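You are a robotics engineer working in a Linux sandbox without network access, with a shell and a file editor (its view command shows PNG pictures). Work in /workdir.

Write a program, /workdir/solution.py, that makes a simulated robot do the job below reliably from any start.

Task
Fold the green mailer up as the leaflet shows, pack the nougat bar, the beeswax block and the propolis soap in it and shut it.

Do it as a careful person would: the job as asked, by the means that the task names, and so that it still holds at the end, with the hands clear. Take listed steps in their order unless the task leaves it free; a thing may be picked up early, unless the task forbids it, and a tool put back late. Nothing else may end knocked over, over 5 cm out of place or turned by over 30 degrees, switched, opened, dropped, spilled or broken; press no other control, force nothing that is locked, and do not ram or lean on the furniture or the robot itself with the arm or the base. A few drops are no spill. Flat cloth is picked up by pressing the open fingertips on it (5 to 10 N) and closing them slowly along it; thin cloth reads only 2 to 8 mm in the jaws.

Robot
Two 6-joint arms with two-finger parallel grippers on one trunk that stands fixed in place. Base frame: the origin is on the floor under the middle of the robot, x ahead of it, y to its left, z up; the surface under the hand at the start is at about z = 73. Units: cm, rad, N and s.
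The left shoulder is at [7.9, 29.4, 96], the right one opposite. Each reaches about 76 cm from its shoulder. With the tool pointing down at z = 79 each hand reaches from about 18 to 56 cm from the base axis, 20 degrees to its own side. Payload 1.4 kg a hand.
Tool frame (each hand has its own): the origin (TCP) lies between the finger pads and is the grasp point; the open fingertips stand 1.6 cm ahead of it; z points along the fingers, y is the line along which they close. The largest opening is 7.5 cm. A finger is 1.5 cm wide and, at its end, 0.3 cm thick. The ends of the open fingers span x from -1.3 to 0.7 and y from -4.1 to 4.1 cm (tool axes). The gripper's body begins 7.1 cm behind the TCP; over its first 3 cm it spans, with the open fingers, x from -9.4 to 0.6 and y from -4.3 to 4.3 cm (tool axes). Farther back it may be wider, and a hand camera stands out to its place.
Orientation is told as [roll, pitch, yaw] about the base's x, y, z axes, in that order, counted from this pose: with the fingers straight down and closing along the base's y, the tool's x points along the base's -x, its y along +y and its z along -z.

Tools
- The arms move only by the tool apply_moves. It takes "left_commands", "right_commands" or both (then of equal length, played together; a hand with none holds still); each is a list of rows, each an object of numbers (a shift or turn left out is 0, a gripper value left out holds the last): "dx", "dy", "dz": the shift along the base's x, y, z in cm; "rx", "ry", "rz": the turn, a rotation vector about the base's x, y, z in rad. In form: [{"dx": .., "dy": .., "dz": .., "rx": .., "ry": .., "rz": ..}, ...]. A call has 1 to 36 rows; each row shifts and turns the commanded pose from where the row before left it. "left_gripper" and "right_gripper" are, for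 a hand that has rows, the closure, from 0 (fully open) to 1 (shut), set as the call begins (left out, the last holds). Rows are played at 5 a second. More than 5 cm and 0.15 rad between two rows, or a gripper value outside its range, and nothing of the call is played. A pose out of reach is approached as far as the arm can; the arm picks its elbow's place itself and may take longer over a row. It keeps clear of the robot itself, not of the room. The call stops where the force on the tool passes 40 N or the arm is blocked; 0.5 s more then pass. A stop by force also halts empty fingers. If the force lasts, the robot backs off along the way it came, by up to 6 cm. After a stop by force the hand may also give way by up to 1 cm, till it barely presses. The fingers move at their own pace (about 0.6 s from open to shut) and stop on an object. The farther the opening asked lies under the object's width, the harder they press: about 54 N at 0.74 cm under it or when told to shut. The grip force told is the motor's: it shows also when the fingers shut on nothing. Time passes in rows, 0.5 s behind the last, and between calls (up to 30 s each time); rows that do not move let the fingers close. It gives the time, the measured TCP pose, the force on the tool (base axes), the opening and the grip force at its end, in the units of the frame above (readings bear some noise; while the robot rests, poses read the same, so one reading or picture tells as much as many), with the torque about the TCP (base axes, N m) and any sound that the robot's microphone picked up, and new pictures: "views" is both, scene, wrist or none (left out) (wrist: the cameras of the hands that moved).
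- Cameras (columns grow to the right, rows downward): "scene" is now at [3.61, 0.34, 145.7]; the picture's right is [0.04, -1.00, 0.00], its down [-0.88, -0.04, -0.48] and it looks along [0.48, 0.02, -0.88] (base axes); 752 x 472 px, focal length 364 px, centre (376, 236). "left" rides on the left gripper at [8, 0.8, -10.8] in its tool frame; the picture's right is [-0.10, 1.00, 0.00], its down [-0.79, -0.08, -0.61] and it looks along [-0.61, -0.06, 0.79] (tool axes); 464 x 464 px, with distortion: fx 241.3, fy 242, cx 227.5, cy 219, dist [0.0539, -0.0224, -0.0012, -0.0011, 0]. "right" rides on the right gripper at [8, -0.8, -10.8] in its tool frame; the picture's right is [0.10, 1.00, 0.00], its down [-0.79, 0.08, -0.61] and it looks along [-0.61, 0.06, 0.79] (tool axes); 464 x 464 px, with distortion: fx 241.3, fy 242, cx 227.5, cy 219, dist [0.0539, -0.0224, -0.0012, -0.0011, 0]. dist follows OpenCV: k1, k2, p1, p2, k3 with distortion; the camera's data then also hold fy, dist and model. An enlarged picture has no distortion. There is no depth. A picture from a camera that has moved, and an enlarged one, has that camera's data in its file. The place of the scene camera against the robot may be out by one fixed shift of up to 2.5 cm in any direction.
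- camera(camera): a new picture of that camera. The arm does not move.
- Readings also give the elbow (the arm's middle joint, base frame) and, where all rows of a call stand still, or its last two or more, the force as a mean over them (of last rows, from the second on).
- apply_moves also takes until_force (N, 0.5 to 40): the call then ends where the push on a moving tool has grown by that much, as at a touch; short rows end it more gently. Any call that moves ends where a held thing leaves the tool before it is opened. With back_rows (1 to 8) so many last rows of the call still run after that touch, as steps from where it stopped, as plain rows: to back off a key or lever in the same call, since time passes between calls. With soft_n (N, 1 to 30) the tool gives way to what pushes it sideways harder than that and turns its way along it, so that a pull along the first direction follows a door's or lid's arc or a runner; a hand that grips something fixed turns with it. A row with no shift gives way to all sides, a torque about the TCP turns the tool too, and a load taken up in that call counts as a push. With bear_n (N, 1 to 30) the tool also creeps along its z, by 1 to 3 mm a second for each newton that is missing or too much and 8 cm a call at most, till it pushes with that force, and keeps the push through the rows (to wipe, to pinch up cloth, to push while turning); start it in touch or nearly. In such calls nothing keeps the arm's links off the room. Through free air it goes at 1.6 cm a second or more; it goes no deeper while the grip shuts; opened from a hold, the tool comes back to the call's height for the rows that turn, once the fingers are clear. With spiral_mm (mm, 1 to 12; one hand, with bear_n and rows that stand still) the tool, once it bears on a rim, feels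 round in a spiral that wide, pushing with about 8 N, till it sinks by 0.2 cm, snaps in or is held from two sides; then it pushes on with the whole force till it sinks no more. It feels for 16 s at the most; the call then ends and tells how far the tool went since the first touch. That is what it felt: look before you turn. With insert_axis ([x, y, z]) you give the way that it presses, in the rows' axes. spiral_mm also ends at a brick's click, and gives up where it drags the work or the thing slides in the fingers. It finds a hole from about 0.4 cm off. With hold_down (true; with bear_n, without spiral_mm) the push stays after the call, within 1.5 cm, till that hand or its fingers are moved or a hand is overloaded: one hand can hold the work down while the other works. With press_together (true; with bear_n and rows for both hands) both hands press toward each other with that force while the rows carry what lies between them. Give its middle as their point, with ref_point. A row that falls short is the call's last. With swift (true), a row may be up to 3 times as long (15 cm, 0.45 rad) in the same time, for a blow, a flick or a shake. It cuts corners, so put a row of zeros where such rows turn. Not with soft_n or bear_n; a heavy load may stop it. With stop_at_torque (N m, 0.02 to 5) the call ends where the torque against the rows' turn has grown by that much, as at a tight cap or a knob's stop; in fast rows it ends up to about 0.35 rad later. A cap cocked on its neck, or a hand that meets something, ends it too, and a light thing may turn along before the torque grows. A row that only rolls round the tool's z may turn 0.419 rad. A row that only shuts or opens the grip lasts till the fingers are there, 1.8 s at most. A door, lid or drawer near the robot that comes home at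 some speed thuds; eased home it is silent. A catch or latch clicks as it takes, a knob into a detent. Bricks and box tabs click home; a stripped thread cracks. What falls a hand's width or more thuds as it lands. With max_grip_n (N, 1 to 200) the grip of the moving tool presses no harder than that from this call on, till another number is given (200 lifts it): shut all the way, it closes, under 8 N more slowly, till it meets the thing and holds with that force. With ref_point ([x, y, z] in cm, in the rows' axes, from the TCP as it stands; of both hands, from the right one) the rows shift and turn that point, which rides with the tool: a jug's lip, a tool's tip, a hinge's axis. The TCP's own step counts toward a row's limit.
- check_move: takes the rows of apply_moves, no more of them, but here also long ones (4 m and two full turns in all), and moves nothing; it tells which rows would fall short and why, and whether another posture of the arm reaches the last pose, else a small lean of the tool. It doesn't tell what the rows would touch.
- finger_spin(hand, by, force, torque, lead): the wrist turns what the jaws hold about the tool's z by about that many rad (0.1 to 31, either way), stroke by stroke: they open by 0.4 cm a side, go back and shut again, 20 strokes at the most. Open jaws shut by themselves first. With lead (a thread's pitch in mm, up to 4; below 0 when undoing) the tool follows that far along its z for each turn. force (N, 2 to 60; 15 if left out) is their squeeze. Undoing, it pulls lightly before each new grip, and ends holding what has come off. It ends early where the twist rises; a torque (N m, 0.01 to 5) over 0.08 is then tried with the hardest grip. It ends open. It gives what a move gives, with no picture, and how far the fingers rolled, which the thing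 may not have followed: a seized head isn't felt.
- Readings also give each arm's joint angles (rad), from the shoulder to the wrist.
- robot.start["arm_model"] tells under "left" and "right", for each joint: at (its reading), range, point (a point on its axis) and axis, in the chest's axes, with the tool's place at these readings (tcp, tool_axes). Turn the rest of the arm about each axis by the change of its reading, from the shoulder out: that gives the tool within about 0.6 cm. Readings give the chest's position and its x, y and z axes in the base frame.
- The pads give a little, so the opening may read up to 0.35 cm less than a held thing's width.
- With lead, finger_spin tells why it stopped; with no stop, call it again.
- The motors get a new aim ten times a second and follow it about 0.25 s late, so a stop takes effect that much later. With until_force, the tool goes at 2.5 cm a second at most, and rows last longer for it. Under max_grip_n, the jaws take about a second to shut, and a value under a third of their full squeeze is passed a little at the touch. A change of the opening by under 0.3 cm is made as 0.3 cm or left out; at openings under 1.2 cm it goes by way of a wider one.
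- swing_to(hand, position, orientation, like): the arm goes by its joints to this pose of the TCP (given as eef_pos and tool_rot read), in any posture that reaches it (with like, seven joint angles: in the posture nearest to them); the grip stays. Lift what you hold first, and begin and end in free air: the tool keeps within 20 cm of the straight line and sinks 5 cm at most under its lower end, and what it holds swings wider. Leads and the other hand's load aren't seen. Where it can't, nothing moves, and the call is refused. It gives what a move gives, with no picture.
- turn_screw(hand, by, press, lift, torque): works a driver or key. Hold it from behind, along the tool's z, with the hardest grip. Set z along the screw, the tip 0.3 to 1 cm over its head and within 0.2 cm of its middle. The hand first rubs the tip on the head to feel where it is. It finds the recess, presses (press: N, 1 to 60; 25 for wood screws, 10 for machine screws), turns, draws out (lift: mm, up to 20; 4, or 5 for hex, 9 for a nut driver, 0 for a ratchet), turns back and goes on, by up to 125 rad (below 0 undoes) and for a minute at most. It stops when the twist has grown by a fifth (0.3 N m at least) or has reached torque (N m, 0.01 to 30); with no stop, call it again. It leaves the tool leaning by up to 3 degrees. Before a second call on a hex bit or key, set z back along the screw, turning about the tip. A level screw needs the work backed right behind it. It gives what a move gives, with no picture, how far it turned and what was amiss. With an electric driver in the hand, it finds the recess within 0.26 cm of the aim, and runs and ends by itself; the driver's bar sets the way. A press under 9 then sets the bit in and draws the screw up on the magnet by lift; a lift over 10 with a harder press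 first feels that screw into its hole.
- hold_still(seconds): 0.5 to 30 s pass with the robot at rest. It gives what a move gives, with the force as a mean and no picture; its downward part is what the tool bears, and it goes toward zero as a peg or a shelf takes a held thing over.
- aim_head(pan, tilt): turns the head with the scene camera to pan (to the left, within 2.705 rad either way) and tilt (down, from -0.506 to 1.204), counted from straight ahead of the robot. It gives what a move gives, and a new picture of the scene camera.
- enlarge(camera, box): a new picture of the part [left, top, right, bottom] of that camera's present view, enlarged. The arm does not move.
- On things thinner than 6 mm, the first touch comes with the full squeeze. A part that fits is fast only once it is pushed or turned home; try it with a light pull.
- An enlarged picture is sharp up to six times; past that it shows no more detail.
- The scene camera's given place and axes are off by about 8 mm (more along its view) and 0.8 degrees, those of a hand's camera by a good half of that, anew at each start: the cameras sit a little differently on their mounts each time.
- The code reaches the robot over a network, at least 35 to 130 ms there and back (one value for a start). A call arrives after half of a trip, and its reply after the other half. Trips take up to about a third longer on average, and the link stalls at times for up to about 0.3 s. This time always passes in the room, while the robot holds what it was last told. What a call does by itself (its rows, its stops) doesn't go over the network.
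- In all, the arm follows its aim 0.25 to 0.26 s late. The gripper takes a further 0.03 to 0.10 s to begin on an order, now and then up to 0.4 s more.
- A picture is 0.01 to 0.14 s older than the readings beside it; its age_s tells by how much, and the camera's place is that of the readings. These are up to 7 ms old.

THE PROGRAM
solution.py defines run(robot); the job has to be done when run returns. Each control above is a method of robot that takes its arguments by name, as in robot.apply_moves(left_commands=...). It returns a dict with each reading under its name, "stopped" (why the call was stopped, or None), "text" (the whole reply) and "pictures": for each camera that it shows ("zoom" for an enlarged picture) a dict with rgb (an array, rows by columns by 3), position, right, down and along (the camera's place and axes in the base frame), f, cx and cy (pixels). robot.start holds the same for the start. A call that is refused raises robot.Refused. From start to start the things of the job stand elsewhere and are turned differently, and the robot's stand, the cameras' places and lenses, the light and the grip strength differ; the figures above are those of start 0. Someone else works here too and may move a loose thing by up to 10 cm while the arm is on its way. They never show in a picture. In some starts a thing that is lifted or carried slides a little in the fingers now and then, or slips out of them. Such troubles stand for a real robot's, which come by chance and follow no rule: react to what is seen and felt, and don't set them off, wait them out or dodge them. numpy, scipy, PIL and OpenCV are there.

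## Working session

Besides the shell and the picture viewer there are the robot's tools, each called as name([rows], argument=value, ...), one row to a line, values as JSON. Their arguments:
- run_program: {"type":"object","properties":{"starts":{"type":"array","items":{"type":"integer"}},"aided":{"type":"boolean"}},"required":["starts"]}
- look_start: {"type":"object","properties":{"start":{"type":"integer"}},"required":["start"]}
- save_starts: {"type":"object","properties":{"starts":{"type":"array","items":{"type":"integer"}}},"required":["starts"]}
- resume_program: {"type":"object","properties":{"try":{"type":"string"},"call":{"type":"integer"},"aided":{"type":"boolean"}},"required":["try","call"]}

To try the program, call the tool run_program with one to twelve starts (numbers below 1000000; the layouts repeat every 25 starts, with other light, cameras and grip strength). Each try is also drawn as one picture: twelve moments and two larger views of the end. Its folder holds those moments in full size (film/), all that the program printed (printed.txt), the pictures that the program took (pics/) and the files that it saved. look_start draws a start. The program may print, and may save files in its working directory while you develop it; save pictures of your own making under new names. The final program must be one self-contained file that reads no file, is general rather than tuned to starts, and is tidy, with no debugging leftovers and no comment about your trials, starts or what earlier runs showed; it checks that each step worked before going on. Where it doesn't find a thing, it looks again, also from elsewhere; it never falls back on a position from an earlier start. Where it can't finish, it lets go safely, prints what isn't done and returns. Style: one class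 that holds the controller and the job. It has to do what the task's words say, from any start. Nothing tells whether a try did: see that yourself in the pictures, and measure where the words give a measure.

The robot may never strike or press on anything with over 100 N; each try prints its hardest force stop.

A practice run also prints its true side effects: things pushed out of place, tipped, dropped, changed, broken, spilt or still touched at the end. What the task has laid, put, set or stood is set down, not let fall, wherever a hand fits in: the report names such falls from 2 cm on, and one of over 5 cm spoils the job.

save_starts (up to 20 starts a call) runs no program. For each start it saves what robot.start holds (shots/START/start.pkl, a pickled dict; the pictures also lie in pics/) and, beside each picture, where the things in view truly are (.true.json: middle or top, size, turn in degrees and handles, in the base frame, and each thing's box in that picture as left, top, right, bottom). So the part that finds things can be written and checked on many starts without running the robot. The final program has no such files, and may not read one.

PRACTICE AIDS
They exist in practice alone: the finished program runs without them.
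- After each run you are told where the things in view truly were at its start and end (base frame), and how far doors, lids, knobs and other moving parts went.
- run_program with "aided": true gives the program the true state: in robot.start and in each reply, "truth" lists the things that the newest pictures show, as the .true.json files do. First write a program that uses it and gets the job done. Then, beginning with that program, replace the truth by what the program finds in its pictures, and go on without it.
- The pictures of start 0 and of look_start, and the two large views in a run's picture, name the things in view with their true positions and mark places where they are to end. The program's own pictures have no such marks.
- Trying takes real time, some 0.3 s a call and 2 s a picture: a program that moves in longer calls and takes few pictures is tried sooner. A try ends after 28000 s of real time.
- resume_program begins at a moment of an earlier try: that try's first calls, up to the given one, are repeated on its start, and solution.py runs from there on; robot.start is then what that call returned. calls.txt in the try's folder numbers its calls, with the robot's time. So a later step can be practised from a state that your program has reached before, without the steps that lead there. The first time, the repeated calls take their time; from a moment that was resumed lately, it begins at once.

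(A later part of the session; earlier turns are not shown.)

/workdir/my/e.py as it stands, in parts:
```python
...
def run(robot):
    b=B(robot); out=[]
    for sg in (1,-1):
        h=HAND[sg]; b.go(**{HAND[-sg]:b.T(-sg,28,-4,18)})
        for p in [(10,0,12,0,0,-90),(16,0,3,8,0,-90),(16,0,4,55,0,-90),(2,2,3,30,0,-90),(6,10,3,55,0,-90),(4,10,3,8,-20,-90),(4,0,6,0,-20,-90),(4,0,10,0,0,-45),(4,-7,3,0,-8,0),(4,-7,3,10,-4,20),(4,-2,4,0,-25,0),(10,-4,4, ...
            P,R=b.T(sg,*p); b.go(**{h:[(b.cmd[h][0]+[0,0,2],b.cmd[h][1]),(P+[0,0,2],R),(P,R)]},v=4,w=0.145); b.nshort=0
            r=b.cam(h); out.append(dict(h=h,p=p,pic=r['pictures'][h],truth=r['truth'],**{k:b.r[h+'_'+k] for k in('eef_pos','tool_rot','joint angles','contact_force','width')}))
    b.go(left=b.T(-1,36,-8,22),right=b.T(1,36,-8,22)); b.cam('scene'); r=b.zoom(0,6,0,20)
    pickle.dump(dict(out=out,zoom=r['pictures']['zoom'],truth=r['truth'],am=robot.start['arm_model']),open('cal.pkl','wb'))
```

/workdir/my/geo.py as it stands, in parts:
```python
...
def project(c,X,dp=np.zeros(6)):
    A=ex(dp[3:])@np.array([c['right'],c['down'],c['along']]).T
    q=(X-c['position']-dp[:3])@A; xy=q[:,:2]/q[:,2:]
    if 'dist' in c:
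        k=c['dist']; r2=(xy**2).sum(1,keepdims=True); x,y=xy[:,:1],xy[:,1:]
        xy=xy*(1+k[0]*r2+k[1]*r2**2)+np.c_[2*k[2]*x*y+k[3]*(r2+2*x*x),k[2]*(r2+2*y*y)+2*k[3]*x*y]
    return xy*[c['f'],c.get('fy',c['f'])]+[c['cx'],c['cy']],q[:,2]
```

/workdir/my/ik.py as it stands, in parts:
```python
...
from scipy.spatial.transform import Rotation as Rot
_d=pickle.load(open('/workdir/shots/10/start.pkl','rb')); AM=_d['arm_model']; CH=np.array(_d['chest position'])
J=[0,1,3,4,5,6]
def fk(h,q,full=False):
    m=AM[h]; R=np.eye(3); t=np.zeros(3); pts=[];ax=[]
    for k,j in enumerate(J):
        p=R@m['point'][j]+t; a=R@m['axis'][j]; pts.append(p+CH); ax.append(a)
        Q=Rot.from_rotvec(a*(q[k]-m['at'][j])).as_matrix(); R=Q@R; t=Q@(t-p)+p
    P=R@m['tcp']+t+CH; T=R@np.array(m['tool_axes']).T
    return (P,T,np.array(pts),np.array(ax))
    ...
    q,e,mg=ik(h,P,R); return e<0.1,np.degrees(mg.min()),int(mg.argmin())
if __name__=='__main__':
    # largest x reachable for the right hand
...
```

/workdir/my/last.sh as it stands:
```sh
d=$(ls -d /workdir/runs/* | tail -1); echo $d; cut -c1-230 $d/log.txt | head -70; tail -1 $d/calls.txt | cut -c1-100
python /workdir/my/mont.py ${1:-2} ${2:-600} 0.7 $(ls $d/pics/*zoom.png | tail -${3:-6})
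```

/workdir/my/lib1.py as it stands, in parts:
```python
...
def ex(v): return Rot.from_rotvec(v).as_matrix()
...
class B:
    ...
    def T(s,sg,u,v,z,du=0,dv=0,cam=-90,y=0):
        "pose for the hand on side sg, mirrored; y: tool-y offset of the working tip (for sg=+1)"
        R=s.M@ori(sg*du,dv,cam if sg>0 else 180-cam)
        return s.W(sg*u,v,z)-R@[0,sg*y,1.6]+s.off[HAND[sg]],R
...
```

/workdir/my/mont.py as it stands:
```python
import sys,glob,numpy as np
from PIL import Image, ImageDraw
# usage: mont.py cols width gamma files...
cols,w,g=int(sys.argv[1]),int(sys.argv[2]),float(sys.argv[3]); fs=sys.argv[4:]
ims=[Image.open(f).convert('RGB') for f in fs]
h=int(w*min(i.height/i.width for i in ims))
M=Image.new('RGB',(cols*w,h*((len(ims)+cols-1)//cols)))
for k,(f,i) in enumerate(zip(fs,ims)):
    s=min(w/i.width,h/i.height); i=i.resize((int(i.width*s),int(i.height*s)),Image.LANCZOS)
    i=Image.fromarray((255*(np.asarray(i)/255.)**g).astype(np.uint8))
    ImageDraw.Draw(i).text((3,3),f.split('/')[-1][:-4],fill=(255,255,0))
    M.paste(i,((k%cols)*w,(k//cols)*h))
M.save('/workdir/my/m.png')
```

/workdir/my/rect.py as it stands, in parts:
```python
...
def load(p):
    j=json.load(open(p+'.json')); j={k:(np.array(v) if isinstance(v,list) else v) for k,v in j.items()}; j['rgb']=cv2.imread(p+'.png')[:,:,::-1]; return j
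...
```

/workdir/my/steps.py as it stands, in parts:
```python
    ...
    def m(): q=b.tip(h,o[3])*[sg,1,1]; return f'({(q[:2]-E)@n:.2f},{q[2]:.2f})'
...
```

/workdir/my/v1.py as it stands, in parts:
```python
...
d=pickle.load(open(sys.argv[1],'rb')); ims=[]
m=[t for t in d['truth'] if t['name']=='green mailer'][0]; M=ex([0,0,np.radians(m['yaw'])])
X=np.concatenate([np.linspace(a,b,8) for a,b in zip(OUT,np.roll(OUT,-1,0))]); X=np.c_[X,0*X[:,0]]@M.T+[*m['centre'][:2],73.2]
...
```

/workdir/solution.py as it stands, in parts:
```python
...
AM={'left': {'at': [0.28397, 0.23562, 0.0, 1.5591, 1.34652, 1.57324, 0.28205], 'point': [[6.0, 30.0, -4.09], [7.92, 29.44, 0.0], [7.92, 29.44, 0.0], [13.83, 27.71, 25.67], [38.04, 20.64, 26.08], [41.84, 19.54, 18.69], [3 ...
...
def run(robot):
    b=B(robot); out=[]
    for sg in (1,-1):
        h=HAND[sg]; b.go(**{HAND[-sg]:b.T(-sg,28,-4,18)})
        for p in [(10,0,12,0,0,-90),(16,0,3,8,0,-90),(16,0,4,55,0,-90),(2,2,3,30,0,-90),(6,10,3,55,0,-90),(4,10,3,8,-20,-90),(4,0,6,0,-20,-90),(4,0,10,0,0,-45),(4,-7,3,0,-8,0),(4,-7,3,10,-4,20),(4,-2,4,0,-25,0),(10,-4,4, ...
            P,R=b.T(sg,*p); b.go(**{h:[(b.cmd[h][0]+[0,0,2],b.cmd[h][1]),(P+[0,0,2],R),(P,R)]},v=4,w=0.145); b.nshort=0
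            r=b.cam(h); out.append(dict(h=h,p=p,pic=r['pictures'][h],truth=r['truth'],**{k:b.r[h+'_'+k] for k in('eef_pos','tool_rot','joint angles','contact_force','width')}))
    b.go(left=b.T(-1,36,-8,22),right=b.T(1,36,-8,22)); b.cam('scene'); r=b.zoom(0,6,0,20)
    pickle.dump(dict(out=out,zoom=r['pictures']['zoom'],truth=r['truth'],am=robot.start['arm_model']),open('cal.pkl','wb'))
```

View /workdir/my/m.png

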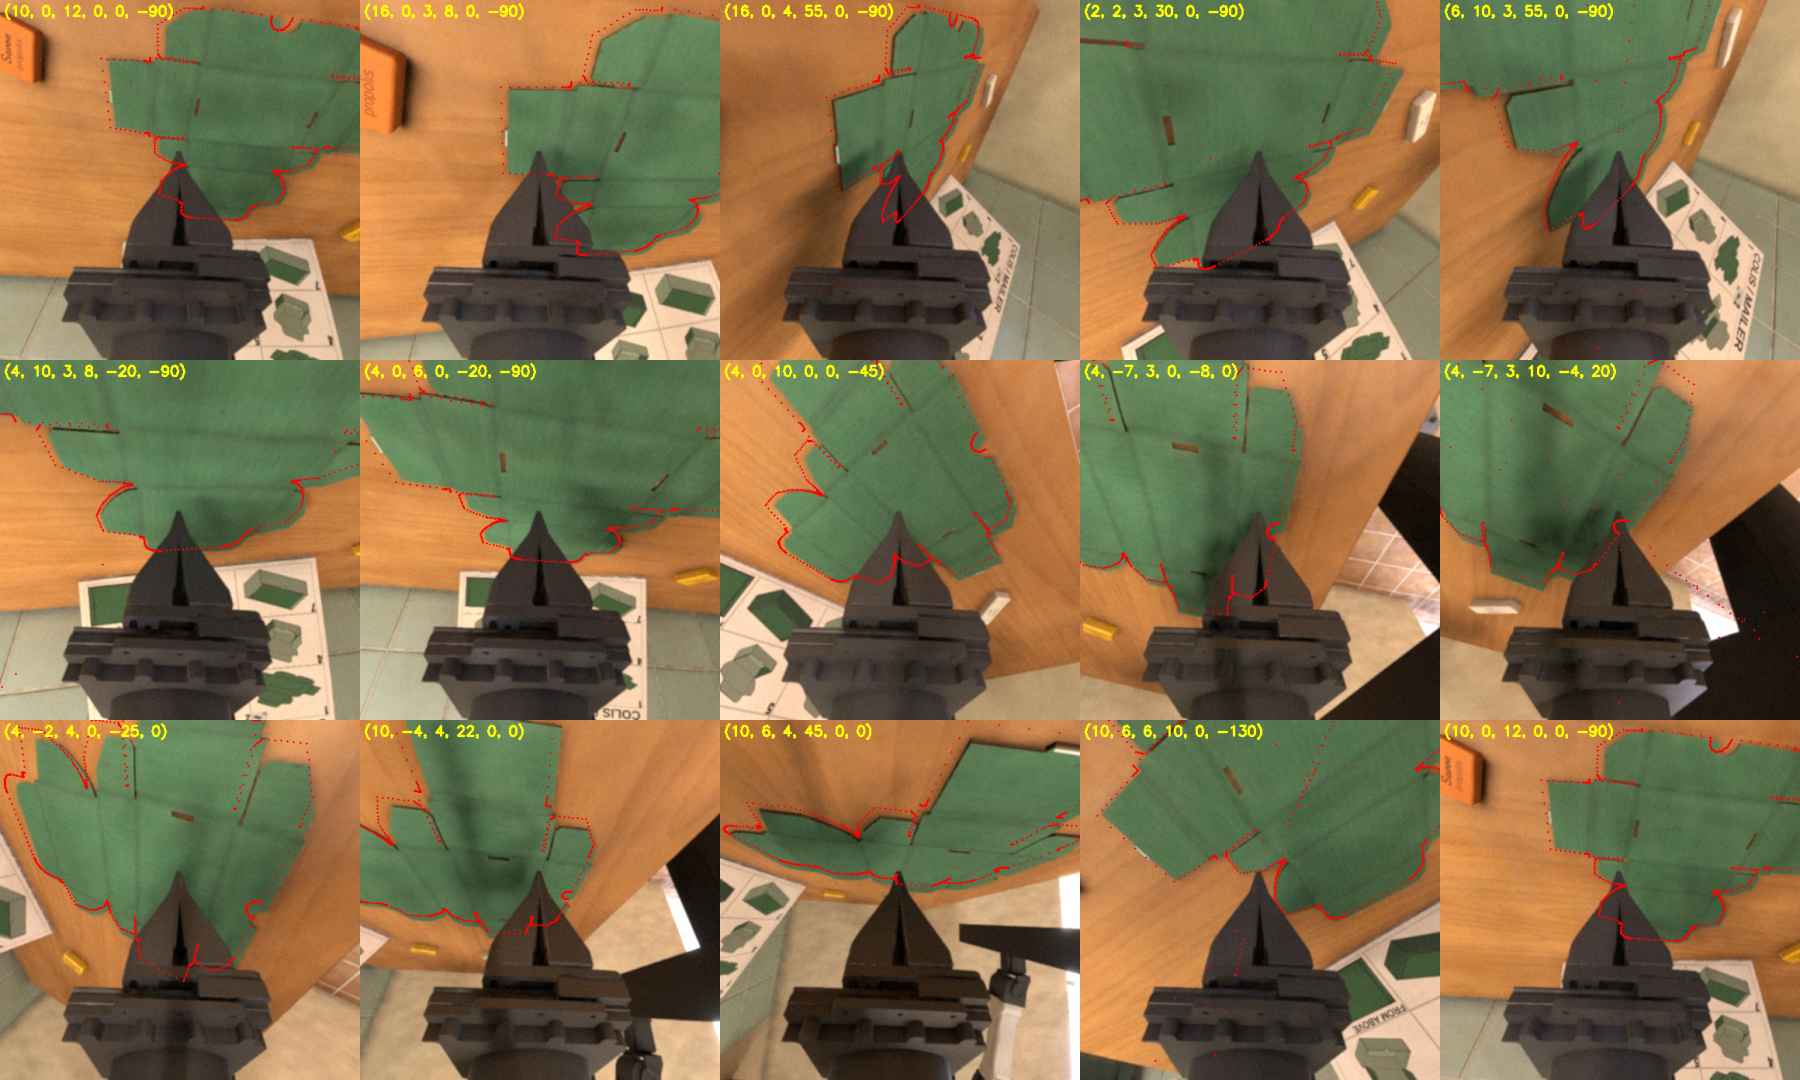

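```bash
cd /workdir; cat > my/v2.py <<'E'
import pickle,sys,numpy as np,cv2
sys.path.insert(0,'my'); from geo import *
from scipy.ndimage import map_coordinates as mc
from scipy.optimize import least_squares
np.set_printoptions(precision=2,suppress=True,linewidth=200)
def green(rgb):
    a=cv2.GaussianBlur(rgb.astype(np.float32),(0,0),0.8); return (a[...,1]-a[...,0])/(a.sum(2)+30)
def samples(poly,step=0.35):
    P=[];N=[]
    for a,b in zip(poly,np.roll(poly,-1,0)):
        L=np.linalg.norm(b-a); n=max(1,int(L/step)); t=(b-a)/L
        if L<0.5: continue
        for k in range(n): P.append(a+(b-a)*(k+.5)/n); N.append([t[1],-t[0]])
    return np.array(P),np.array(N)
P2,N2=samples(OUT)
def match(g,c,X,Tn,Nn,dp,R):
    p,z=project(c,X,dp); t=project(c,X+0.1*Tn,dp)[0]-p; n=np.c_[t[:,1],-t[:,0]]; n/=np.linalg.norm(n,axis=1,keepdims=True)+1e-9
    n*=np.sign(((project(c,X+0.1*Nn,dp)[0]-p)*n).sum(1))[:,None]
    d=X-c['position']; d/=np.linalg.norm(d,axis=1,keepdims=True)
    ok=(d@c['along']>0.55)&(p>4).all(1)&(p<np.array(g.shape[::-1])-5).all(1)
    s=np.arange(-R-4,R+4.1,0.5); q=p[:,None]+s[None,:,None]*n[:,None]
    v=mc(g,[q[...,1]-.5,q[...,0]-.5],order=1,cval=0)
    ins,out=v[:,:-16],v[:,16:]; sc=np.clip(v[:,6:-10],0,1)-np.clip(v[:,10:-6],0,1)
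    sc=np.where((ins>0.07)&(out<-0.05),sc*(1-0.4*np.abs(s[8:-8])/R),0); k=sc.argmax(1); ok&=sc.max(1)>0.03
    return ok,p+s[8:-8][k][:,None]*n,n
def fit(c,M,o):
    g=green(c['rgb']); X=np.c_[P2,0*P2[:,0]]@M.T+o; Nn=np.c_[N2,0*P2[:,0]]@M.T; Tn=np.cross([0,0,1],Nn); dp=np.zeros(6)
    for R in (24,14,8,4,3):
        ok,q,n=match(g,c,X,Tn,Nn,dp,R)
        f=lambda x:np.r_[((project(c,X[ok],x)[0]-q[ok])*n[ok]).sum(1),x/[2,2,2,.1,.1,.1]]
        r=least_squares(f,dp,loss='soft_l1',f_scale=R/6); dp=r.x
    return dp,ok,r.fun[:-6],(X[ok],q[ok],n[ok])
if __name__=='__main__':
  d=pickle.load(open(sys.argv[1],'rb'))
  tr={t['name']:t for t in d['truth']}; m=tr['green mailer']; M=ex([0,0,np.radians(m['yaw'])]); o=np.r_[m['centre'][:2],73.2]
  res=[[] for _ in P2]
  for e in d['out']:
    c=e['pic']; dp,ok,r,mt=fit(c,M,o); e['dp']=dp; e['mt']=mt
    R=Rot.from_euler('xyz',e['tool_rot']).as_matrix()@np.diag([-1.,1,-1]); tip=e['eef_pos']+R@[0,0,1.6]
    dt=dp[:3]+ex(dp[3:])@(tip-c['position'])+c['position']-tip
    print(e['h'][0],str(e['p']).replace(' ','').ljust(22),ok.sum(),'%.2f'%np.std(r),'tip',dt,'rot tool',np.round(np.degrees(R.T@dp[3:]),1),'base',np.round(np.degrees(dp[3:]),1))
  c=d['zoom']; print(fit(c,M,o)[0])
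  pickle.dump(d,open(sys.argv[1].replace('cal.pkl','cal2.pkl'),'wb'))
E
python my/v2.py runs/030_start10/cal.pkl
```

```text
r (10,0,12,0,0,-90)      221 0.74 tip [-0.25 -0.64  0.21] rot tool [ 1.  -0.7 -0.9] base [-1.  -0.7  0.9]
r (16,0,3,8,0,-90)       161 0.79 tip [-0.21 -0.58 -0.01] rot tool [ 1.2 -0.5 -1. ] base [-1.2 -0.6  0.9]
r (16,0,4,55,0,-90)      247 0.61 tip [-0.34 -0.28 -0.3 ] rot tool [ 0.8  0.4 -1.5] base [-0.8 -1.   1.2]
r (2,2,3,30,0,-90)       186 0.90 tip [-0.23 -0.62 -0.31] rot tool [ 1.  -0.2 -1.7] base [-1.  -1.   1.4]
r (6,10,3,55,0,-90)      163 0.84 tip [-0.23 -0.32 -0.4 ] rot tool [ 1.1 -0.3 -0.8] base [-1.1 -0.8  0.2]
r (4,10,3,8,-20,-90)     140 0.80 tip [-0.37 -0.38 -0.06] rot tool [ 1.2 -0.6 -1.4] base [-1.6 -0.7  0.8]
r (4,0,6,0,-20,-90)      190 0.92 tip [-0.24 -0.61 -0.04] rot tool [ 1.  -1.1 -1.4] base [-1.4 -1.2  0.9]
r (4,0,10,0,0,-45)       251 0.84 tip [ 0.18 -0.84  0.19] rot tool [ 1.6  0.5 -1. ] base [-1.5 -0.7  1. ]
r (4,-7,3,0,-8,0)        124 0.71 tip [ 0.46 -0.81  0.21] rot tool [ 1.3  1.6 -1.1] base [-1.7 -1.3  0.9]
r (4,-7,3,10,-4,20)      133 0.69 tip [ 0.6  -0.83  0.1 ] rot tool [ 0.6  2.2 -1.2] base [-1.9 -1.5  0.8]
r (4,-2,4,0,-25,0)       225 0.68 tip [ 0.48 -0.87  0.34] rot tool [ 1.1  1.3 -1.1] base [-1.6 -1.1  0.4]
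r (10,-4,4,22,0,0)       188 0.69 tip [ 0.38 -0.97  0.02] rot tool [ 0.7  1.5 -0.9] base [-1.5 -1.   0.6]
r (10,6,4,45,0,0)        293 0.90 tip [ 0.39 -0.64 -0.34] rot tool [ 0.2  1.2 -0.3] base [-1.2 -0.4  0.1]
r (10,6,6,10,0,-130)     174 0.83 tip [-0.32 -0.15  0.02] rot tool [ 0.8 -1.1 -1. ] base [-1.3 -0.5  1. ]
r (10,0,12,0,0,-90)      218 0.75 tip [-0.28 -0.58  0.18] rot tool [ 0.9 -0.7 -1. ] base [-0.9 -0.7  1. ]
l (10,0,12,0,0,-90)      224 0.69 tip [-0.28  0.1  -0.05] rot tool [ 0.6 -1.4 -2.3] base [-0.6 -1.4  2.3]
l (16,0,3,8,0,-90)       173 0.76 tip [-0.15  0.28 -0.1 ] rot tool [ 0.3 -1.6 -2.3] base [-0.3 -1.3  2.5]
l (16,0,4,55,0,-90)      256 0.54 tip [-0.31  0.1   0.06] rot tool [ 0.1 -1.2 -0.6] base [-0.1 -0.2  1.3]
l (2,2,3,30,0,-90)       187 0.82 tip [-0.19  0.23 -0.13] rot tool [ 0.6 -1.3 -1.2] base [-0.6 -0.5  1.7]
l (6,10,3,55,0,-90)      169 0.78 tip [-0.3   0.23  0.15] rot tool [ 0.1 -1.4 -1.3] base [-0.   0.3  1.9]
l (4,10,3,8,-20,-90)     146 0.77 tip [-0.22  0.06  0.11] rot tool [ 0.1 -1.3 -2.3] base [-0.9 -1.   2.3]
l (4,0,6,0,-20,-90)      192 0.85 tip [-0.27  0.08 -0.16] rot tool [ 0.6 -1.5 -2.3] base [-1.4 -1.5  1.9]
l (4,0,10,0,0,-45)       249 0.75 tip [-0.11  0.41 -0.15] rot tool [-0.3 -1.2 -2.3] base [-0.6 -1.1  2.3]
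l (4,-7,3,0,-8,0)        125 0.58 tip [-0.14  0.44 -0.17] rot tool [-0.9 -0.7 -2.4] base [-1.  -0.9  2.3]
l (4,-7,3,10,-4,20)      135 0.65 tip [-0.11  0.34 -0.03] rot tool [-1.   0.1 -1.8] base [-0.3 -0.7  1.9]
l (4,-2,4,0,-25,0)       223 0.60 tip [-0.06  0.47 -0.08] rot tool [-0.7 -0.8 -2.6] base [-1.8 -0.7  2.1]
l (10,-4,4,22,0,0)       203 0.46 tip [-0.06  0.56 -0.05] rot tool [-1.2 -0.7 -1.9] base [-0.6 -0.4  2.2]
l (10,6,4,45,0,0)        304 0.71 tip [ 0.07  0.39 -0.11] rot tool [-1.3 -0.6 -2.1] base [-0.6  0.5  2.4]
l (10,6,6,10,0,-130)     182 0.89 tip [-0.03  0.06 -0.04] rot tool [ 1.  -1.  -2.2] base [-0.2 -1.   2.4]
l (10,0,12,0,0,-90)      221 0.68 tip [-0.3   0.16 -0.1 ] rot tool [ 0.7 -1.4 -2.3] base [-0.7 -1.4  2.3]
[-0.19 -0.53 -0.9  -0.01 -0.01  0.  ]
```

```bash
cd /workdir; cat > my/v3.py <<'E'
import pickle,sys,numpy as np,cv2
sys.path.insert(0,'my'); from v2 import *
d=pickle.load(open(sys.argv[1],'rb'))
def chain(m,q):
    R=np.eye(3); t=np.zeros(3); pts=[];ax=[]
    for j in (0,1,3,4,5,6):
        p=R@m['point'][j]+t; a=R@m['axis'][j]; pts.append(p); ax.append(a)
        Q=ex(a*(q[j]-m['at'][j])); R=Q@R; t=Q@(t-p)+p
    return np.array(pts)+[0,0,96],np.array(ax),R@m['tcp']+t+[0,0,96]
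for h in ('right','left'):
    E=[e for e in d['out'] if e['h']==h]
    for e in E:
        e['pts'],e['ax'],tcp=chain(d['am'][h],e['joint angles']); e['R']=Rot.from_euler('xyz',e['tool_rot']).as_matrix()@np.diag([-1.,1,-1]); e['tip']=e['eef_pos']+e['R']@[0,0,1.6]; e['fk']=tcp-e['eef_pos']
        com=e['eef_pos']+e['R']@[-3,0,-12]; e['tau']=np.cross(e['ax'],com-e['pts'])[:,2]*-1/30
    def dq(e,x): return x[:6]+x[12:18]*e['tau']
    def DP(e,x):
        c=e['pic']['position']; q=dq(e,x)
        return np.r_[q@np.cross(e['ax'],c-e['pts'])+e['R']@x[6:9]+x[18:21],q@e['ax']+e['R']@x[9:12]]
    for name,pri in (('offsets',[.05]*6+[.5]*3+[.01]*3+[1e-5]*6+[1e-3]*3),('+sag',[.05]*6+[.5]*3+[.01]*3+[.03]*6+[1e-3]*3),('+base',[.05]*6+[.5]*3+[.01]*3+[.03]*6+[.3]*3)):
        f=lambda x:np.r_[np.concatenate([((project(e['pic'],e['mt'][0],DP(e,x))[0]-e['mt'][1])*e['mt'][2]).sum(1) for e in E])/10,x/pri]
        r=least_squares(f,np.zeros(21),x_scale=pri); x=r.x
        err=[];tp=[]
        for e in E:
            c=e['pic']['position']; t=lambda dp:dp[:3]+np.cross(dp[3:],e['tip']-c)
            err.append(np.r_[t(e['dp'])-t(DP(e,x)),np.degrees(e['dp']-DP(e,x))[3:]]); tp.append(dq(e,x)@np.cross(e['ax'],e['tip']-e['pts'])+x[18:21])
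        print(h,name,'px %.2f'%(10*np.std(r.fun[:-21])),'dq',np.degrees(x[:6]),'mount',x[6:9],np.degrees(x[9:12]),'sag',np.degrees(x[12:18]),x[18:],'\n   resid',np.std(err,0),'tip mean',np.mean(tp,0),'sd',np.std(tp,0))
    print('fk',np.mean([e['fk'] for e in E],0),np.std([e['fk'] for e in E],0))
    e=E[0]; print(project(e['pic'],np.array([e['tip']+e['R']@[.5,0,0]]))[0], project(e['pic'],np.array([e['tip']+e['R']@[.5,0,0]]),np.r_[e['R']@x[6:9],e['R']@x[9:12]])[0])
    cv2.imwrite(f'my/t_{h}.png',cv2.resize(e['pic']['rgb'][180:230,205:255,::-1],None,fx=10,fy=10,interpolation=cv2.INTER_CUBIC))
cv2.imwrite('my/m.png',np.hstack([cv2.imread(f'my/t_{h}.png') for h in('right','left')]))
E
python my/v3.py runs/030_start10/cal2.pkl
```

```text
right offsets px 1.59 dq [-0.09 -0.23 -0.03  0.32  1.36 -1.03] mount [ 0.38 -0.13  0.02] [-0.23  0.17 -0.04] sag [ 0.  0.  0.  0. -0.  0.] [ 0. -0.  0.] 
   resid [0.09 0.1  0.07 0.27 0.26 0.28] tip mean [ 0.24 -0.45  0.07] sd [0.12 0.09 0.17]
right +sag px 1.35 dq [-0.12 -0.66  0.19  0.49  1.34 -1.13] mount [ 0.36 -0.1  -0.01] [-0.15  0.26 -0.04] sag [ 0.    0.43 -0.61  2.19 -1.76  0.43] [ 0. -0.  0.] 
   resid [0.08 0.1  0.07 0.22 0.24 0.26] tip mean [ 0.26 -0.44  0.08] sd [0.13 0.08 0.18]
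right +base px 1.23 dq [ 0.33 -0.92  0.73  0.04  1.25 -0.8 ] mount [ 0.36 -0.15 -0.1 ] [-0.12  0.2  -0.01] sag [ 0.    0.42 -0.29  1.1  -0.99  0.42] [ 0.39 -0.15  0.01] 
   resid [0.07 0.07 0.07 0.24 0.2  0.26] tip mean [ 0.26 -0.41 -0.01] sd [0.12 0.1  0.15]
fk [ 0.   -0.01  0.  ] [0.03 0.03 0.03]
[[229.03 192.07]] [[230.27 197.25]]
left offsets px 1.37 dq [-0.31 -0.62  1.34 -1.55 -0.12  1.8 ] mount [ 0.3   0.06 -0.04] [-0.02 -0.22 -0.12] sag [-0.  0.  0. -0.  0.  0.] [-0.  0. -0.] 
   resid [0.1  0.09 0.08 0.22 0.18 0.25] tip mean [ 0.03  0.09 -0.05] sd [0.11 0.09 0.1 ]
left +sag px 1.30 dq [-0.31 -1.22  1.37 -1.8  -0.03  1.79] mount [0.27 0.08 0.01] [ 0.14 -0.14 -0.13] sag [-0.    0.26  0.45 -0.74  0.99  0.21] [-0.  0. -0.] 
   resid [0.09 0.08 0.09 0.22 0.17 0.26] tip mean [ 0.01  0.14 -0.02] sd [0.1  0.08 0.1 ]
left +base px 1.20 dq [-0.15 -0.78  0.75 -1.42 -0.1   1.97] mount [0.27 0.05 0.19] [ 0.02 -0.07 -0.11] sag [-0.    0.23 -0.03  0.38  0.31  0.11] [-0.21  0.35  0.06] 
   resid [0.07 0.07 0.08 0.23 0.19 0.26] tip mean [-0.    0.2   0.13] sd [0.11 0.09 0.09]
fk [-0.01 -0.01 -0.01] [0.03 0.03 0.03]
[[226.91 192.58]] [[226.26 197.96]]
```

View /workdir/my/m.png

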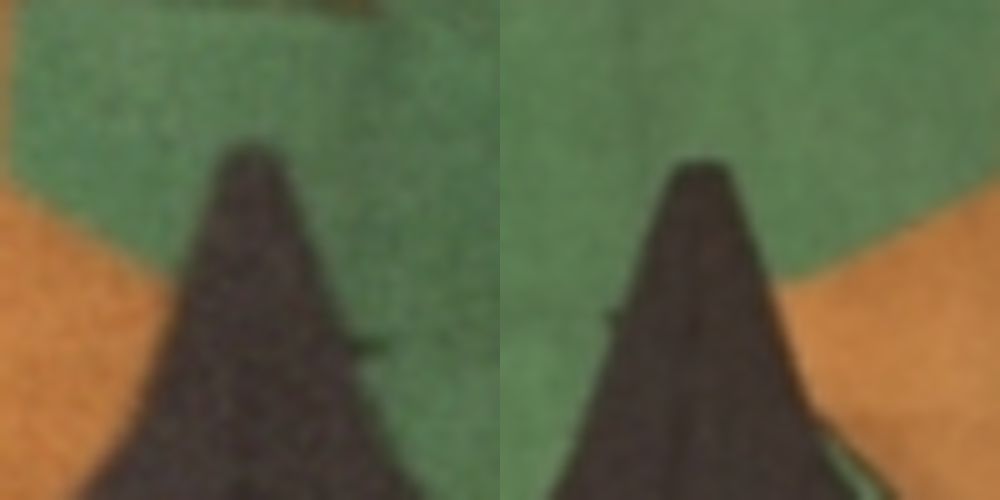

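```bash
cd /workdir
python - <<'E'
import pickle
am=pickle.load(open('shots/10/start.pkl','rb'))['arm_model']
open('my/am.py','w').write('AM='+repr({h:{k:am[h][k] for k in('at','point','axis','tcp','tool_axes','range')} for h in('left','right')})+"\nDQ={'right':[-.09,-.23,-.03,.32,1.36,-1.03],'left':[-.31,-.62,1.34,-1.55,-.12,1.8]}\n")
E
cat > my/lib2.py <<'E'
import numpy as np
from scipy.spatial.transform import Rotation as Rot
D=np.pi/180; H=('left','right'); SG={'left':-1,'right':1}; HAND={-1:'left',1:'right'}; J6=[0,1,3,4,5,6]
def sn(a): return np.sin(a*D)
def cs(a): return np.cos(a*D)
def rpy(r,p,y): return Rot.from_euler('xyz',[r,p,y]).as_matrix()@np.diag([-1.,1,-1])
def rv(R): return Rot.from_matrix(R).as_rotvec()
def ex(v): return Rot.from_rotvec(v).as_matrix()
def Rz(a): return ex([0,0,a])
def r_(a,n=2): return np.round(a,n).tolist()
def P_(*a):
    with open('log.txt','a') as f: print(' '.join(map(str,a)).replace(', ',','),file=f)
def ori(du,dv,cam):
    z=-np.array([np.tan(du*D),np.tan(dv*D),1]); z/=np.linalg.norm(z)
    x=np.array([cs(cam),sn(cam),0]); x-=z*(x@z); x/=np.linalg.norm(x)
    return np.array([x,np.cross(z,x),z]).T
def arc(a0,a1,step=12): return np.linspace(a0,a1,max(2,int(abs(a1-a0)/step)+1))
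def fk(h,q):
    m=AM[h]; R=np.eye(3); t=np.zeros(3); pts=[];ax=[]
    for k,j in enumerate(J6):
        p=R@m['point'][j]+t; a=R@m['axis'][j]; a/=np.linalg.norm(a); pts.append(p); ax.append(a)
        Q=ex(a*(q[k]-m['at'][j])); R=Q@R; t=Q@(t-p)+p
    P=R@m['tcp']+t; ax=np.array(ax)
    return P+[0,0,96],R@Rot.from_matrix(np.array(m['tool_axes']).T).as_matrix(),np.c_[np.cross(ax,P-pts),ax].T
def ik(h,P,R,q):
    q=np.array(q,float); W=np.array([1,1,1,15,15,15.])
    for _ in range(25):
        p,r,Jm=fk(h,q); e=np.r_[P-p,rv(R@r.T)]*W; A=Jm*W[:,None]
        if np.abs(e).max()<.01: break
        q+=np.clip(np.linalg.solve(A.T@A+np.eye(6),A.T@e),-.3,.3)
    return q
AB={'front wall':'F','back wall':'B','lid':'L','tuck flap':'T','front ear':'fe','back ear':'be','outer wall':'o','wall top':'t','inner wall':'i','lid wing':'w'}
class B:
    def __init__(s,robot,frame=None):
        s.rb=robot; s.r=robot.start; s.tr={}; s.fresh=set(); s.note(s.r); s.dq={h:np.radians(DQ[h]) for h in H}; s.cmd={}; s.raw={}; s.held={}; s.nshort=0
        for h in H: s.sync(h)
        s.cam('scene')
        if frame: s.yaw=frame[2]*D; s.M=Rz(s.yaw); s.o=np.r_[frame[:2],73.0]
        else: s.frame()
    def sync(s,h): s.raw[h]=np.array(s.r[h+'_eef_pos'],float), rpy(*s.r[h+'_tool_rot']); s.cmd[h]=s.pose(h)
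    def note(s,r):
        if r.get('truth'): s.fresh={t['name'].replace('green mailer ','') for t in r['truth']}
        for t in r.get('truth') or []: s.tr[t['name'].replace('green mailer ','')]=t
        if 'left_eef_pos' in r: s.r=r
        if 'scene' in r.get('pictures',{}): s.sc=r['pictures']['scene']
        return r
    def q(s,h): return np.array(s.r[h+'_joint angles'])[J6]
    def pose(s,h):
        d=fk(h,s.q(h))[2]@s.dq[h]; return s.r[h+'_eef_pos']+d[:3], ex(d[3:])@rpy(*s.r[h+'_tool_rot'])
    def frame(s):
        m=s.tr['green mailer']; s.yaw=m['yaw']*D; s.M=Rz(s.yaw); s.o=np.r_[m['centre'][:2],73.0]
    def W(s,u,v,z): return s.o+s.M@np.array([u,v,z],float)
    def T(s,sg,u,v,z,du=0,dv=0,cam=-90,y=0,x=0.15):
        R=s.M@ori(sg*du,dv,cam if sg>0 else 180-cam)
        return s.W(sg*u,v,z)-R@[x,sg*y,1.6],R
    def tip(s,h,y=0,x=0.15):
        P,R=s.pose(h); return s.M.T@(P+R@[x,SG[h]*y,1.6]-s.o)*[SG[h],1,1]
    def mv(s,sg,path,**kw): return s.go(**{HAND[sg]:[s.T(sg,*p) for p in path]},**kw)
    def grip(s,sg,w,n=3,**kw):
        h=HAND[sg]; return s.go(**{h:s.cmd[h],h+'_gripper':1-w/7.5},n=n,**kw)
    def up(s,sg,z,**kw):
        h=HAND[sg]; P,R=s.cmd[h]; return s.go(**{h:(P+[0,0,z],R)},**kw)
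    def go(s,v=3.0,w=0.13,n=None,tag='',**kw):
        paths={h:kw.pop(h) for h in H if h in kw}
        paths={h:(p if isinstance(p,list) else [p]) for h,p in paths.items()}
        K=max(len(p) for p in paths.values())
        rows={h:[] for h in paths}; cur=dict(s.raw); q={h:s.q(h) for h in paths}
        for k in range(K):
            d={}
            for h,p in paths.items():
                P,R=p[min(k,len(p)-1)]; q[h]=ik(h,P,R,q[h]); c=fk(h,q[h])[2]@s.dq[h]; P=P-c[:3]; R=ex(-c[3:])@R
                d[h]=(P-cur[h][0],rv(R@cur[h][1].T)); cur[h]=(P,R)
            m=n or max(1,int(np.ceil(max(max(np.linalg.norm(a)/v,np.linalg.norm(b)/w) for a,b in d.values())-.02)))
            for h,(a,b) in d.items():
                rows[h]+=[dict(zip(('dx','dy','dz','rx','ry','rz'),map(float,np.r_[a,b]/m)))]*m
        N=len(next(iter(rows.values()))); views=kw.pop('views',None)
        for i in range(0,N,36):
            a=dict(kw)
            if views and i+36>=N: a['views']=views
            r=s.note(s.rb.apply_moves(**{h+'_commands':rows[h][i:i+36] for h in rows},**a))
            bad=r['stopped'] or 'short by' in r['text']
            if bad: break
        for h in paths:
            if bad: s.sync(h)
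            else: s.raw[h]=cur[h]; s.cmd[h]=paths[h][-1]
        if tag or bad or 'sound' in r['text'] or 'click' in r['text']: s.log(tag,paths,r)
        if 'short by' in r['text']:
            s.nshort+=1
            if s.nshort>2: raise RuntimeError('reach')
        return r
    def log(s,tag,hs,r):
        o=f"[{r.get('t')}] {tag} "
        for h in hs:
            P,R=s.pose(h)
            o+=f"{h[0]}:{r_(s.tip(h))} e{r_(s.M.T@(P-s.cmd[h][0]),1)} F{np.round(s.M.T@s.r[h+'_contact_force']).astype(int).tolist()} w{s.r[h+'_width']:.1f} "
        if r['stopped']: o+=' STOP '+str(r['stopped'])
        for k in r:
            if k not in ('t','text','stopped','truth','pictures','arm_model') and not k.startswith(('left_','right_','chest','head')) and 'allow a turn' not in k and 'mean' not in k: o+=f' <{k[:12]}={r[k]}>'[:110]
        P_(o, s.ang())
    def A(s,n): return s.tr[n]['now'] if n in s.fresh else np.nan
    def ang(s):
        def ab(n):
            w=n.split(' ',1); return w[0][0].upper()+AB[w[1]] if w[0] in H else AB[n]
        m=s.tr.get('green mailer')
        return ((f"| M{r_(s.M.T@(m['centre']-s.o),1)} {m['yaw']-s.yaw/D:.0f} t{m['tilt']} " if m else ''))+' '.join(f"{ab(n)}={t['now']:.0f}"+('' if n in s.fresh else '?') for n,t in sorted(s.tr.items()) if 'now' in t and abs(t['now'])>0.9)
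    def zoom(s,u,v,z,half=8):
        c=s.sc; d=s.W(u,v,z)-c['position']; z=d@c['along']; x=c['cx']+c['f']*(d@c['right'])/z; y=c['cy']+c['f']*(d@c['down'])/z; h=half*c['f']/z
        return s.note(s.rb.enlarge(camera='scene',box=[max(0,int(x-h*1.59)),max(0,int(y-h)),min(752,int(x+h*1.59)),min(472,int(y+h))]))
    def cam(s,c): return s.note(s.rb.camera(camera=c))
    def wz(b,sg,y=0,half=45):
        p=np.array([0,sg*y,1.6])-[8,-0.8*sg,-10.8]; x=227.5+241*(p@[0.1*sg,1,0])/(p@[-.61,.06*sg,.79]); yy=219+242*(p@[-.79,.08*sg,-.61])/(p@[-.61,.06*sg,.79])
        return b.note(b.rb.enlarge(camera=HAND[sg],box=[int(x-half),int(yy-half),int(x+half),int(yy+half)]))
    def hold(b,sg,u,v,du=15,dv=0,p=0.8,z=3,tag='hold',cam=-90):
        h=HAND[sg]; b.mv(sg,[(u,v,z,du,dv,cam),(u,v,1,du,dv,cam)],**{h+'_gripper':1}); b.mv(sg,[(u,v,0.3,du,dv,cam)],v=0.7)
        P,R=b.cmd[h]; b.held[h]=(P,R); Jm=fk(h,b.q(h))[2]; Jt=Jm[:3]+np.cross(Jm[3:].T,R@[0,0,1.6]).T
        d=Jt@(Jt[2]/np.array([11800,15000,12000,1500,1280,1200])); d=-d/d[2]*(p+0.3); d[:2]*=0.6
        b.go(**{h:(P+d,R)},n=3,tag=tag)
    def unhold(b,sg,z=3):
        h=HAND[sg]; P,R=b.held[h]; b.go(**{h:[(P,R),(P+[0,0,z],R)]},n=3)
E
cat > my/b.sh <<'E'
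cd /workdir; cat my/am.py my/lib2.py my/steps.py my/e.py > solution.py; python -m py_compile solution.py
E
echo > my/steps.py
cat > my/e.py <<'E'
def run(robot):
    b=B(robot)
    def trial(sg,name,E,nn,o,over,top=1.2,pz=0.0,pic=0,**kw):
        b.frame(); h=HAND[sg]; E=np.array(E,float); nn=np.array(nn,float)
        def p(d,z): return (*(E+nn*d),z,*o)
        def m(): q=b.tip(h,*o[3:]); return f'({(q[:2]-E)@nn:.2f},{q[2]:.2f}|{b.A(name):.1f})'
        b.mv(sg,[p(0.7,2.0),p(0.7,1.0)],**{h+'_gripper':1-2*abs(o[3])/7.5}); b.mv(sg,[p(0.7,pz)],v=0.7); L=m()
        b.mv(sg,[p(-over,pz)],v=0.5); L+=m()
        if pic: b.wz(sg,o[3],40)
        b.mv(sg,[p(-over,top)],**kw); L+=m()
        if pic: b.wz(sg,o[3],40)
        M=b.ang()[:22]
        a=b.A(name); b.mv(sg,[p(0.3,top),p(1.2,top+0.3)],v=1.5); P_(o[:3],over,L,f'{b.A(name):.1f}',M); return b.A(name)>5
    b.go(left=b.T(-1,8,2,7,30,10,-45),right=b.T(1,8,-8,7,10))
    b.hold(-1,-1,2.5,35,10,p=1.2,cam=-30); b.mv(1,[(4,-10,4,0,-5,0,2)]); b.cam('scene')
    for k,(o,x) in enumerate((((10,-4,20),.6),((10,-10,20),.6),((0,-8,0),.15),((0,-3,55),.6),((10,4,20),.6),((20,-6,30),.6),((5,-14,10),.6),((10,-20,20),.6))):
        for over in (1.4,1.4,2.2):
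            if trial(1,'front wall',(3,-9.45),(0,-1),(*o,2,x),over,v=0.45,pic=k<3 and over>2): return
E
bash my/b.sh
```

```text
(no output)
```

resume_program(try="runs/020_start10", call=6, aided=true)

```text
start 10: the program ran to its end; ended at 167 s after 133 calls; force stops 0; side effects: parcel is still touched; picture: runs/031_start10/film.png
truly, at the start (base frame, cm): green mailer middle [41.4, -1.3, 73.1], turned -98.0 degrees; nougat bar middle [40.6, 29.1, 73.8], turned -138.0 degrees; green mailer inside top [41.8, -1.3, 73.3], turned -98.0 degrees; beeswax block middle [58.7, 29.0, 73.8], turned -22.0 degrees; propolis soap middle [34.1, -27.5, 73.9], turned 160.0 degrees; green mailer right front ear middle [33.2, -10.2, 73.1], turned to -0.0 degrees (shut 90.0, open 0.0); green mailer front wall middle [34.4, -0.3, 73.1], turned to 0.0 degrees (shut 90.0, open 0.0); green mailer left front ear middle [35.9, 9.6, 73.1], turned to -0.0 degrees (shut 90.0, open 0.0); green mailer left inner wall middle [43.6, 14.7, 73.1], turned to 0.0 degrees (shut 90.0, open 0.0); green mailer left wall top middle [43.2, 12.1, 73.1], turned to -0.0 degrees (shut 90.0, open 0.0); green mailer right outer wall middle [39.9, -11.9, 73.1], turned to -0.0 degrees (shut 90.0, open 0.0); green mailer left outer wall middle [42.9, 9.4, 73.1], turned to -0.0 degrees (shut 90.0, open 0.0); green mailer right wall top middle [39.5, -14.6, 73.1], turned to -0.0 degrees (shut 90.0, open 0.0); green mailer right inner wall middle [39.2, -17.2, 73.1], turned to 0.0 degrees (shut 90.0, open 0.0); green mailer left back ear middle [49.6, 7.7, 73.1], turned to 0.0 degrees (shut 90.0, open 0.0); green mailer right back ear middle [46.9, -12.1, 73.1], turned to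 0.0 degrees (shut 90.0, open 0.0)
truly, at the end (base frame, cm): green mailer middle [38.1, -0.5, 73.1], turned -89.0 degrees; nougat bar middle [40.6, 29.1, 73.8], turned -138.0 degrees; green mailer inside top [38.5, -0.5, 73.3], turned -89.0 degrees; beeswax block middle [58.7, 29.0, 73.8], turned -22.0 degrees; green mailer back wall middle [45.1, -0.3, 73.2], turned to 0.0 degrees (shut 90.0, open 0.0); green mailer front wall middle [31.0, -0.6, 73.1], turned to -0.0 degrees (shut 90.0, open 0.0); green mailer right front ear middle [31.4, -10.6, 73.2], turned to 0.0 degrees (shut 90.0, open 0.0); green mailer right back ear middle [45.2, -10.3, 73.2], turned to 0.0 degrees (shut 90.0, open 0.0); green mailer right outer wall middle [38.3, -11.2, 73.2], turned to 0.0 degrees (shut 90.0, open 0.0); green mailer left back ear middle [44.7, 9.6, 73.2], turned to 0.0 degrees (shut 90.0, open 0.0); green mailer lid middle [52.0, -0.2, 73.2], turned to -0.0 degrees (shut 90.0, open 0.0); green mailer left outer wall middle [37.8, 10.3, 73.2], turned to 0.1 degrees (shut 90.0, open 0.0); green mailer left front ear middle [30.9, 9.3, 73.2], turned to 0.0 degrees (shut 90.0, open 0.0); green mailer right wall top middle [38.4, -14.0, 73.2], turned to 0.1 degrees (shut 90.0, open 0.0); green mailer left wall top middle [37.7, 13.0, 73.2], turned to 0.1 degrees (shut 90.0, open 0.0); green mailer right lid wing middle [52.3, -9.1, 73.2], turned to 0.0 degrees (shut 90.0, open 0.0)
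truly, parts that move: green mailer right front ear turns from 90 (shut) to 0 (open) degrees: -0 at the start, -0 to -0 on the way, 0 at the end; green mailer front wall turns from 90 (shut) to 0 (open) degrees: 0 at the start, 0 to 5.6 on the way, -0 at the end; green mailer left front ear turns from 90 (shut) to 0 (open) degrees: -0 at the start, -0 to -0 on the way, 0 at the end; green mailer left inner wall turns from 90 (shut) to 0 (open) degrees: 0 at the start, 0 to 0 on the way, -0 at the end; green mailer left wall top turns from 90 (shut) to 0 (open) degrees: -0 at the start, -0 to 0.1 on the way, 0.1 at the end; green mailer right outer wall turns from 90 (shut) to 0 (open) degrees: -0 at the start, -0 to -0 on the way, 0 at the end; green mailer left outer wall turns from 90 (shut) to 0 (open) degrees: -0 at the start, -0 to 0.1 on the way, 0.1 at the end; green mailer right wall top turns from 90 (shut) to 0 (open) degrees: -0 at the start, -0 to 0.2 on the way, 0.1 at the end
```

```bash
cd /workdir; bash my/last.sh 6 300 6 2>/dev/null
```

```text
/workdir/runs/031_start10
[15.0] hold l:[-1.24,2.4,0.29] e[0.8,0.1,1.4] F[-4,6,16] w0.0  | M[0.0,0.0,0.1] 0 t0 
(10,-4,20) 1.4 (0.88,0.33|0.0)(0.01,0.31|-0.0)(-0.79,1.27|1.1) 1.1 | M[0.1,-0.0,0.1] 0 
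(10,-4,20) 1.4 (0.94,0.34|1.1)(0.57,0.34|-0.0)(-0.92,1.27|1.2) 1.2 | M[0.0,0.0,0.1] 0 t
(10,-4,20) 2.2 (0.91,0.31|1.2)(0.41,0.44|-0.0)(-1.67,1.38|-0.0) -0.0 | M[0.0,0.0,0.1] 0 t
(10,-10,20) 1.4 (0.87,0.36|-0.0)(0.56,0.28|-0.0)(-0.90,1.19|0.0) 0.0 | M[0.0,0.0,0.1] 0 t
(10,-10,20) 1.4 (0.92,0.35|0.0)(0.67,0.28|0.0)(-0.89,1.25|-0.0) -0.0 | M[0.0,0.0,0.1] 0 t
(10,-10,20) 2.2 (0.89,0.35|-0.0)(0.59,0.25|-0.0)(-1.41,1.08|0.9) 0.9 | M[0.0,0.1,0.1] 0 t
(0,-8,0) 1.4 (0.89,0.37|0.9)(0.34,0.32|-0.0)(-0.72,1.27|1.0) 1.0 | M[0.0,0.0,0.1] 0 t
(0,-8,0) 1.4 (0.88,0.35|1.0)(0.35,0.35|-0.0)(-0.68,1.16|1.0) 1.0 | M[0.0,0.0,0.1] 0 t
(0,-8,0) 2.2 (0.93,0.36|1.0)(-0.26,0.28|-0.0)(-0.40,0.93|5.6) 0.7 | M[0.0,0.0,0.1] 1 t
(0,-3,55) 1.4 (0.63,0.54|-0.0)(0.13,0.67|-0.0)(-1.00,1.18|-0.0) -0.0 | M[0.0,0.0,0.1] 0 t
(0,-3,55) 1.4 (0.89,0.53|-0.0)(0.65,0.64|-0.0)(-1.00,1.13|-0.0) -0.0 | M[0.0,0.0,0.1] 0 t
(0,-3,55) 2.2 (0.95,0.49|-0.0)(0.64,0.68|-0.0)(-1.74,1.20|-0.0) -0.0 | M[0.0,0.0,0.1] 0 t
(10,4,20) 1.4 (0.69,0.55|-0.0)(0.43,0.77|-0.0)(-0.89,1.24|-0.0) -0.0 | M[0.0,0.0,0.1] 0 t
(10,4,20) 1.4 (0.93,0.57|-0.0)(0.70,0.83|-0.0)(-0.90,1.15|-0.0) -0.0 | M[0.0,0.0,0.1] 0 t
(10,4,20) 2.2 (0.82,0.57|-0.0)(0.51,0.90|-0.0)(-1.78,1.24|-0.0) -0.0 | M[0.0,0.0,0.1] 0 t
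(20,-6,30) 1.4 (0.70,0.35|-0.0)(0.44,0.28|-0.0)(-0.98,1.28|0.0) 0.0 | M[0.0,0.0,0.1] 0 t
(20,-6,30) 1.4 (0.75,0.33|0.0)(0.54,0.24|0.0)(-0.91,1.19|0.1) 0.1 | M[0.0,0.0,0.1] 0 t
(20,-6,30) 2.2 (0.83,0.33|0.1)(0.54,0.19|0.1)(-0.41,0.74|3.3) 1.0 | M[0.0,0.0,0.1] 0 t
(5,-14,10) 1.4 (0.77,0.33|1.0)(0.49,0.31|1.0)(-0.85,1.26|1.1) 1.1 | M[0.0,0.0,0.1] 0 t
(5,-14,10) 1.4 (0.77,0.34|1.1)(0.50,0.25|1.1)(-0.77,1.11|1.1) 1.1 | M[0.0,0.0,0.1] 0 t
(5,-14,10) 2.2 (0.71,0.37|1.1)(0.40,0.26|1.1)(-0.45,0.77|3.8) 0.9 | M[0.0,0.1,0.1] 0 t
(10,-20,20) 1.4 (0.69,0.37|0.9)(0.44,0.25|0.9)(-1.00,1.13|0.6) 0.6 | M[0.1,-0.0,0.1] 0 
(10,-20,20) 1.4 (0.74,0.38|0.6)(0.48,0.24|0.6)(-0.87,1.04|0.4) 0.4 | M[0.0,0.0,0.1] 0 t
(10,-20,20) 2.2 (0.87,0.38|0.4)(0.57,0.14|0.4)(-0.41,0.67|0.4) -0.0 | M[0.0,0.1,0.1] 0 t
139 166.6 s apply_moves
```

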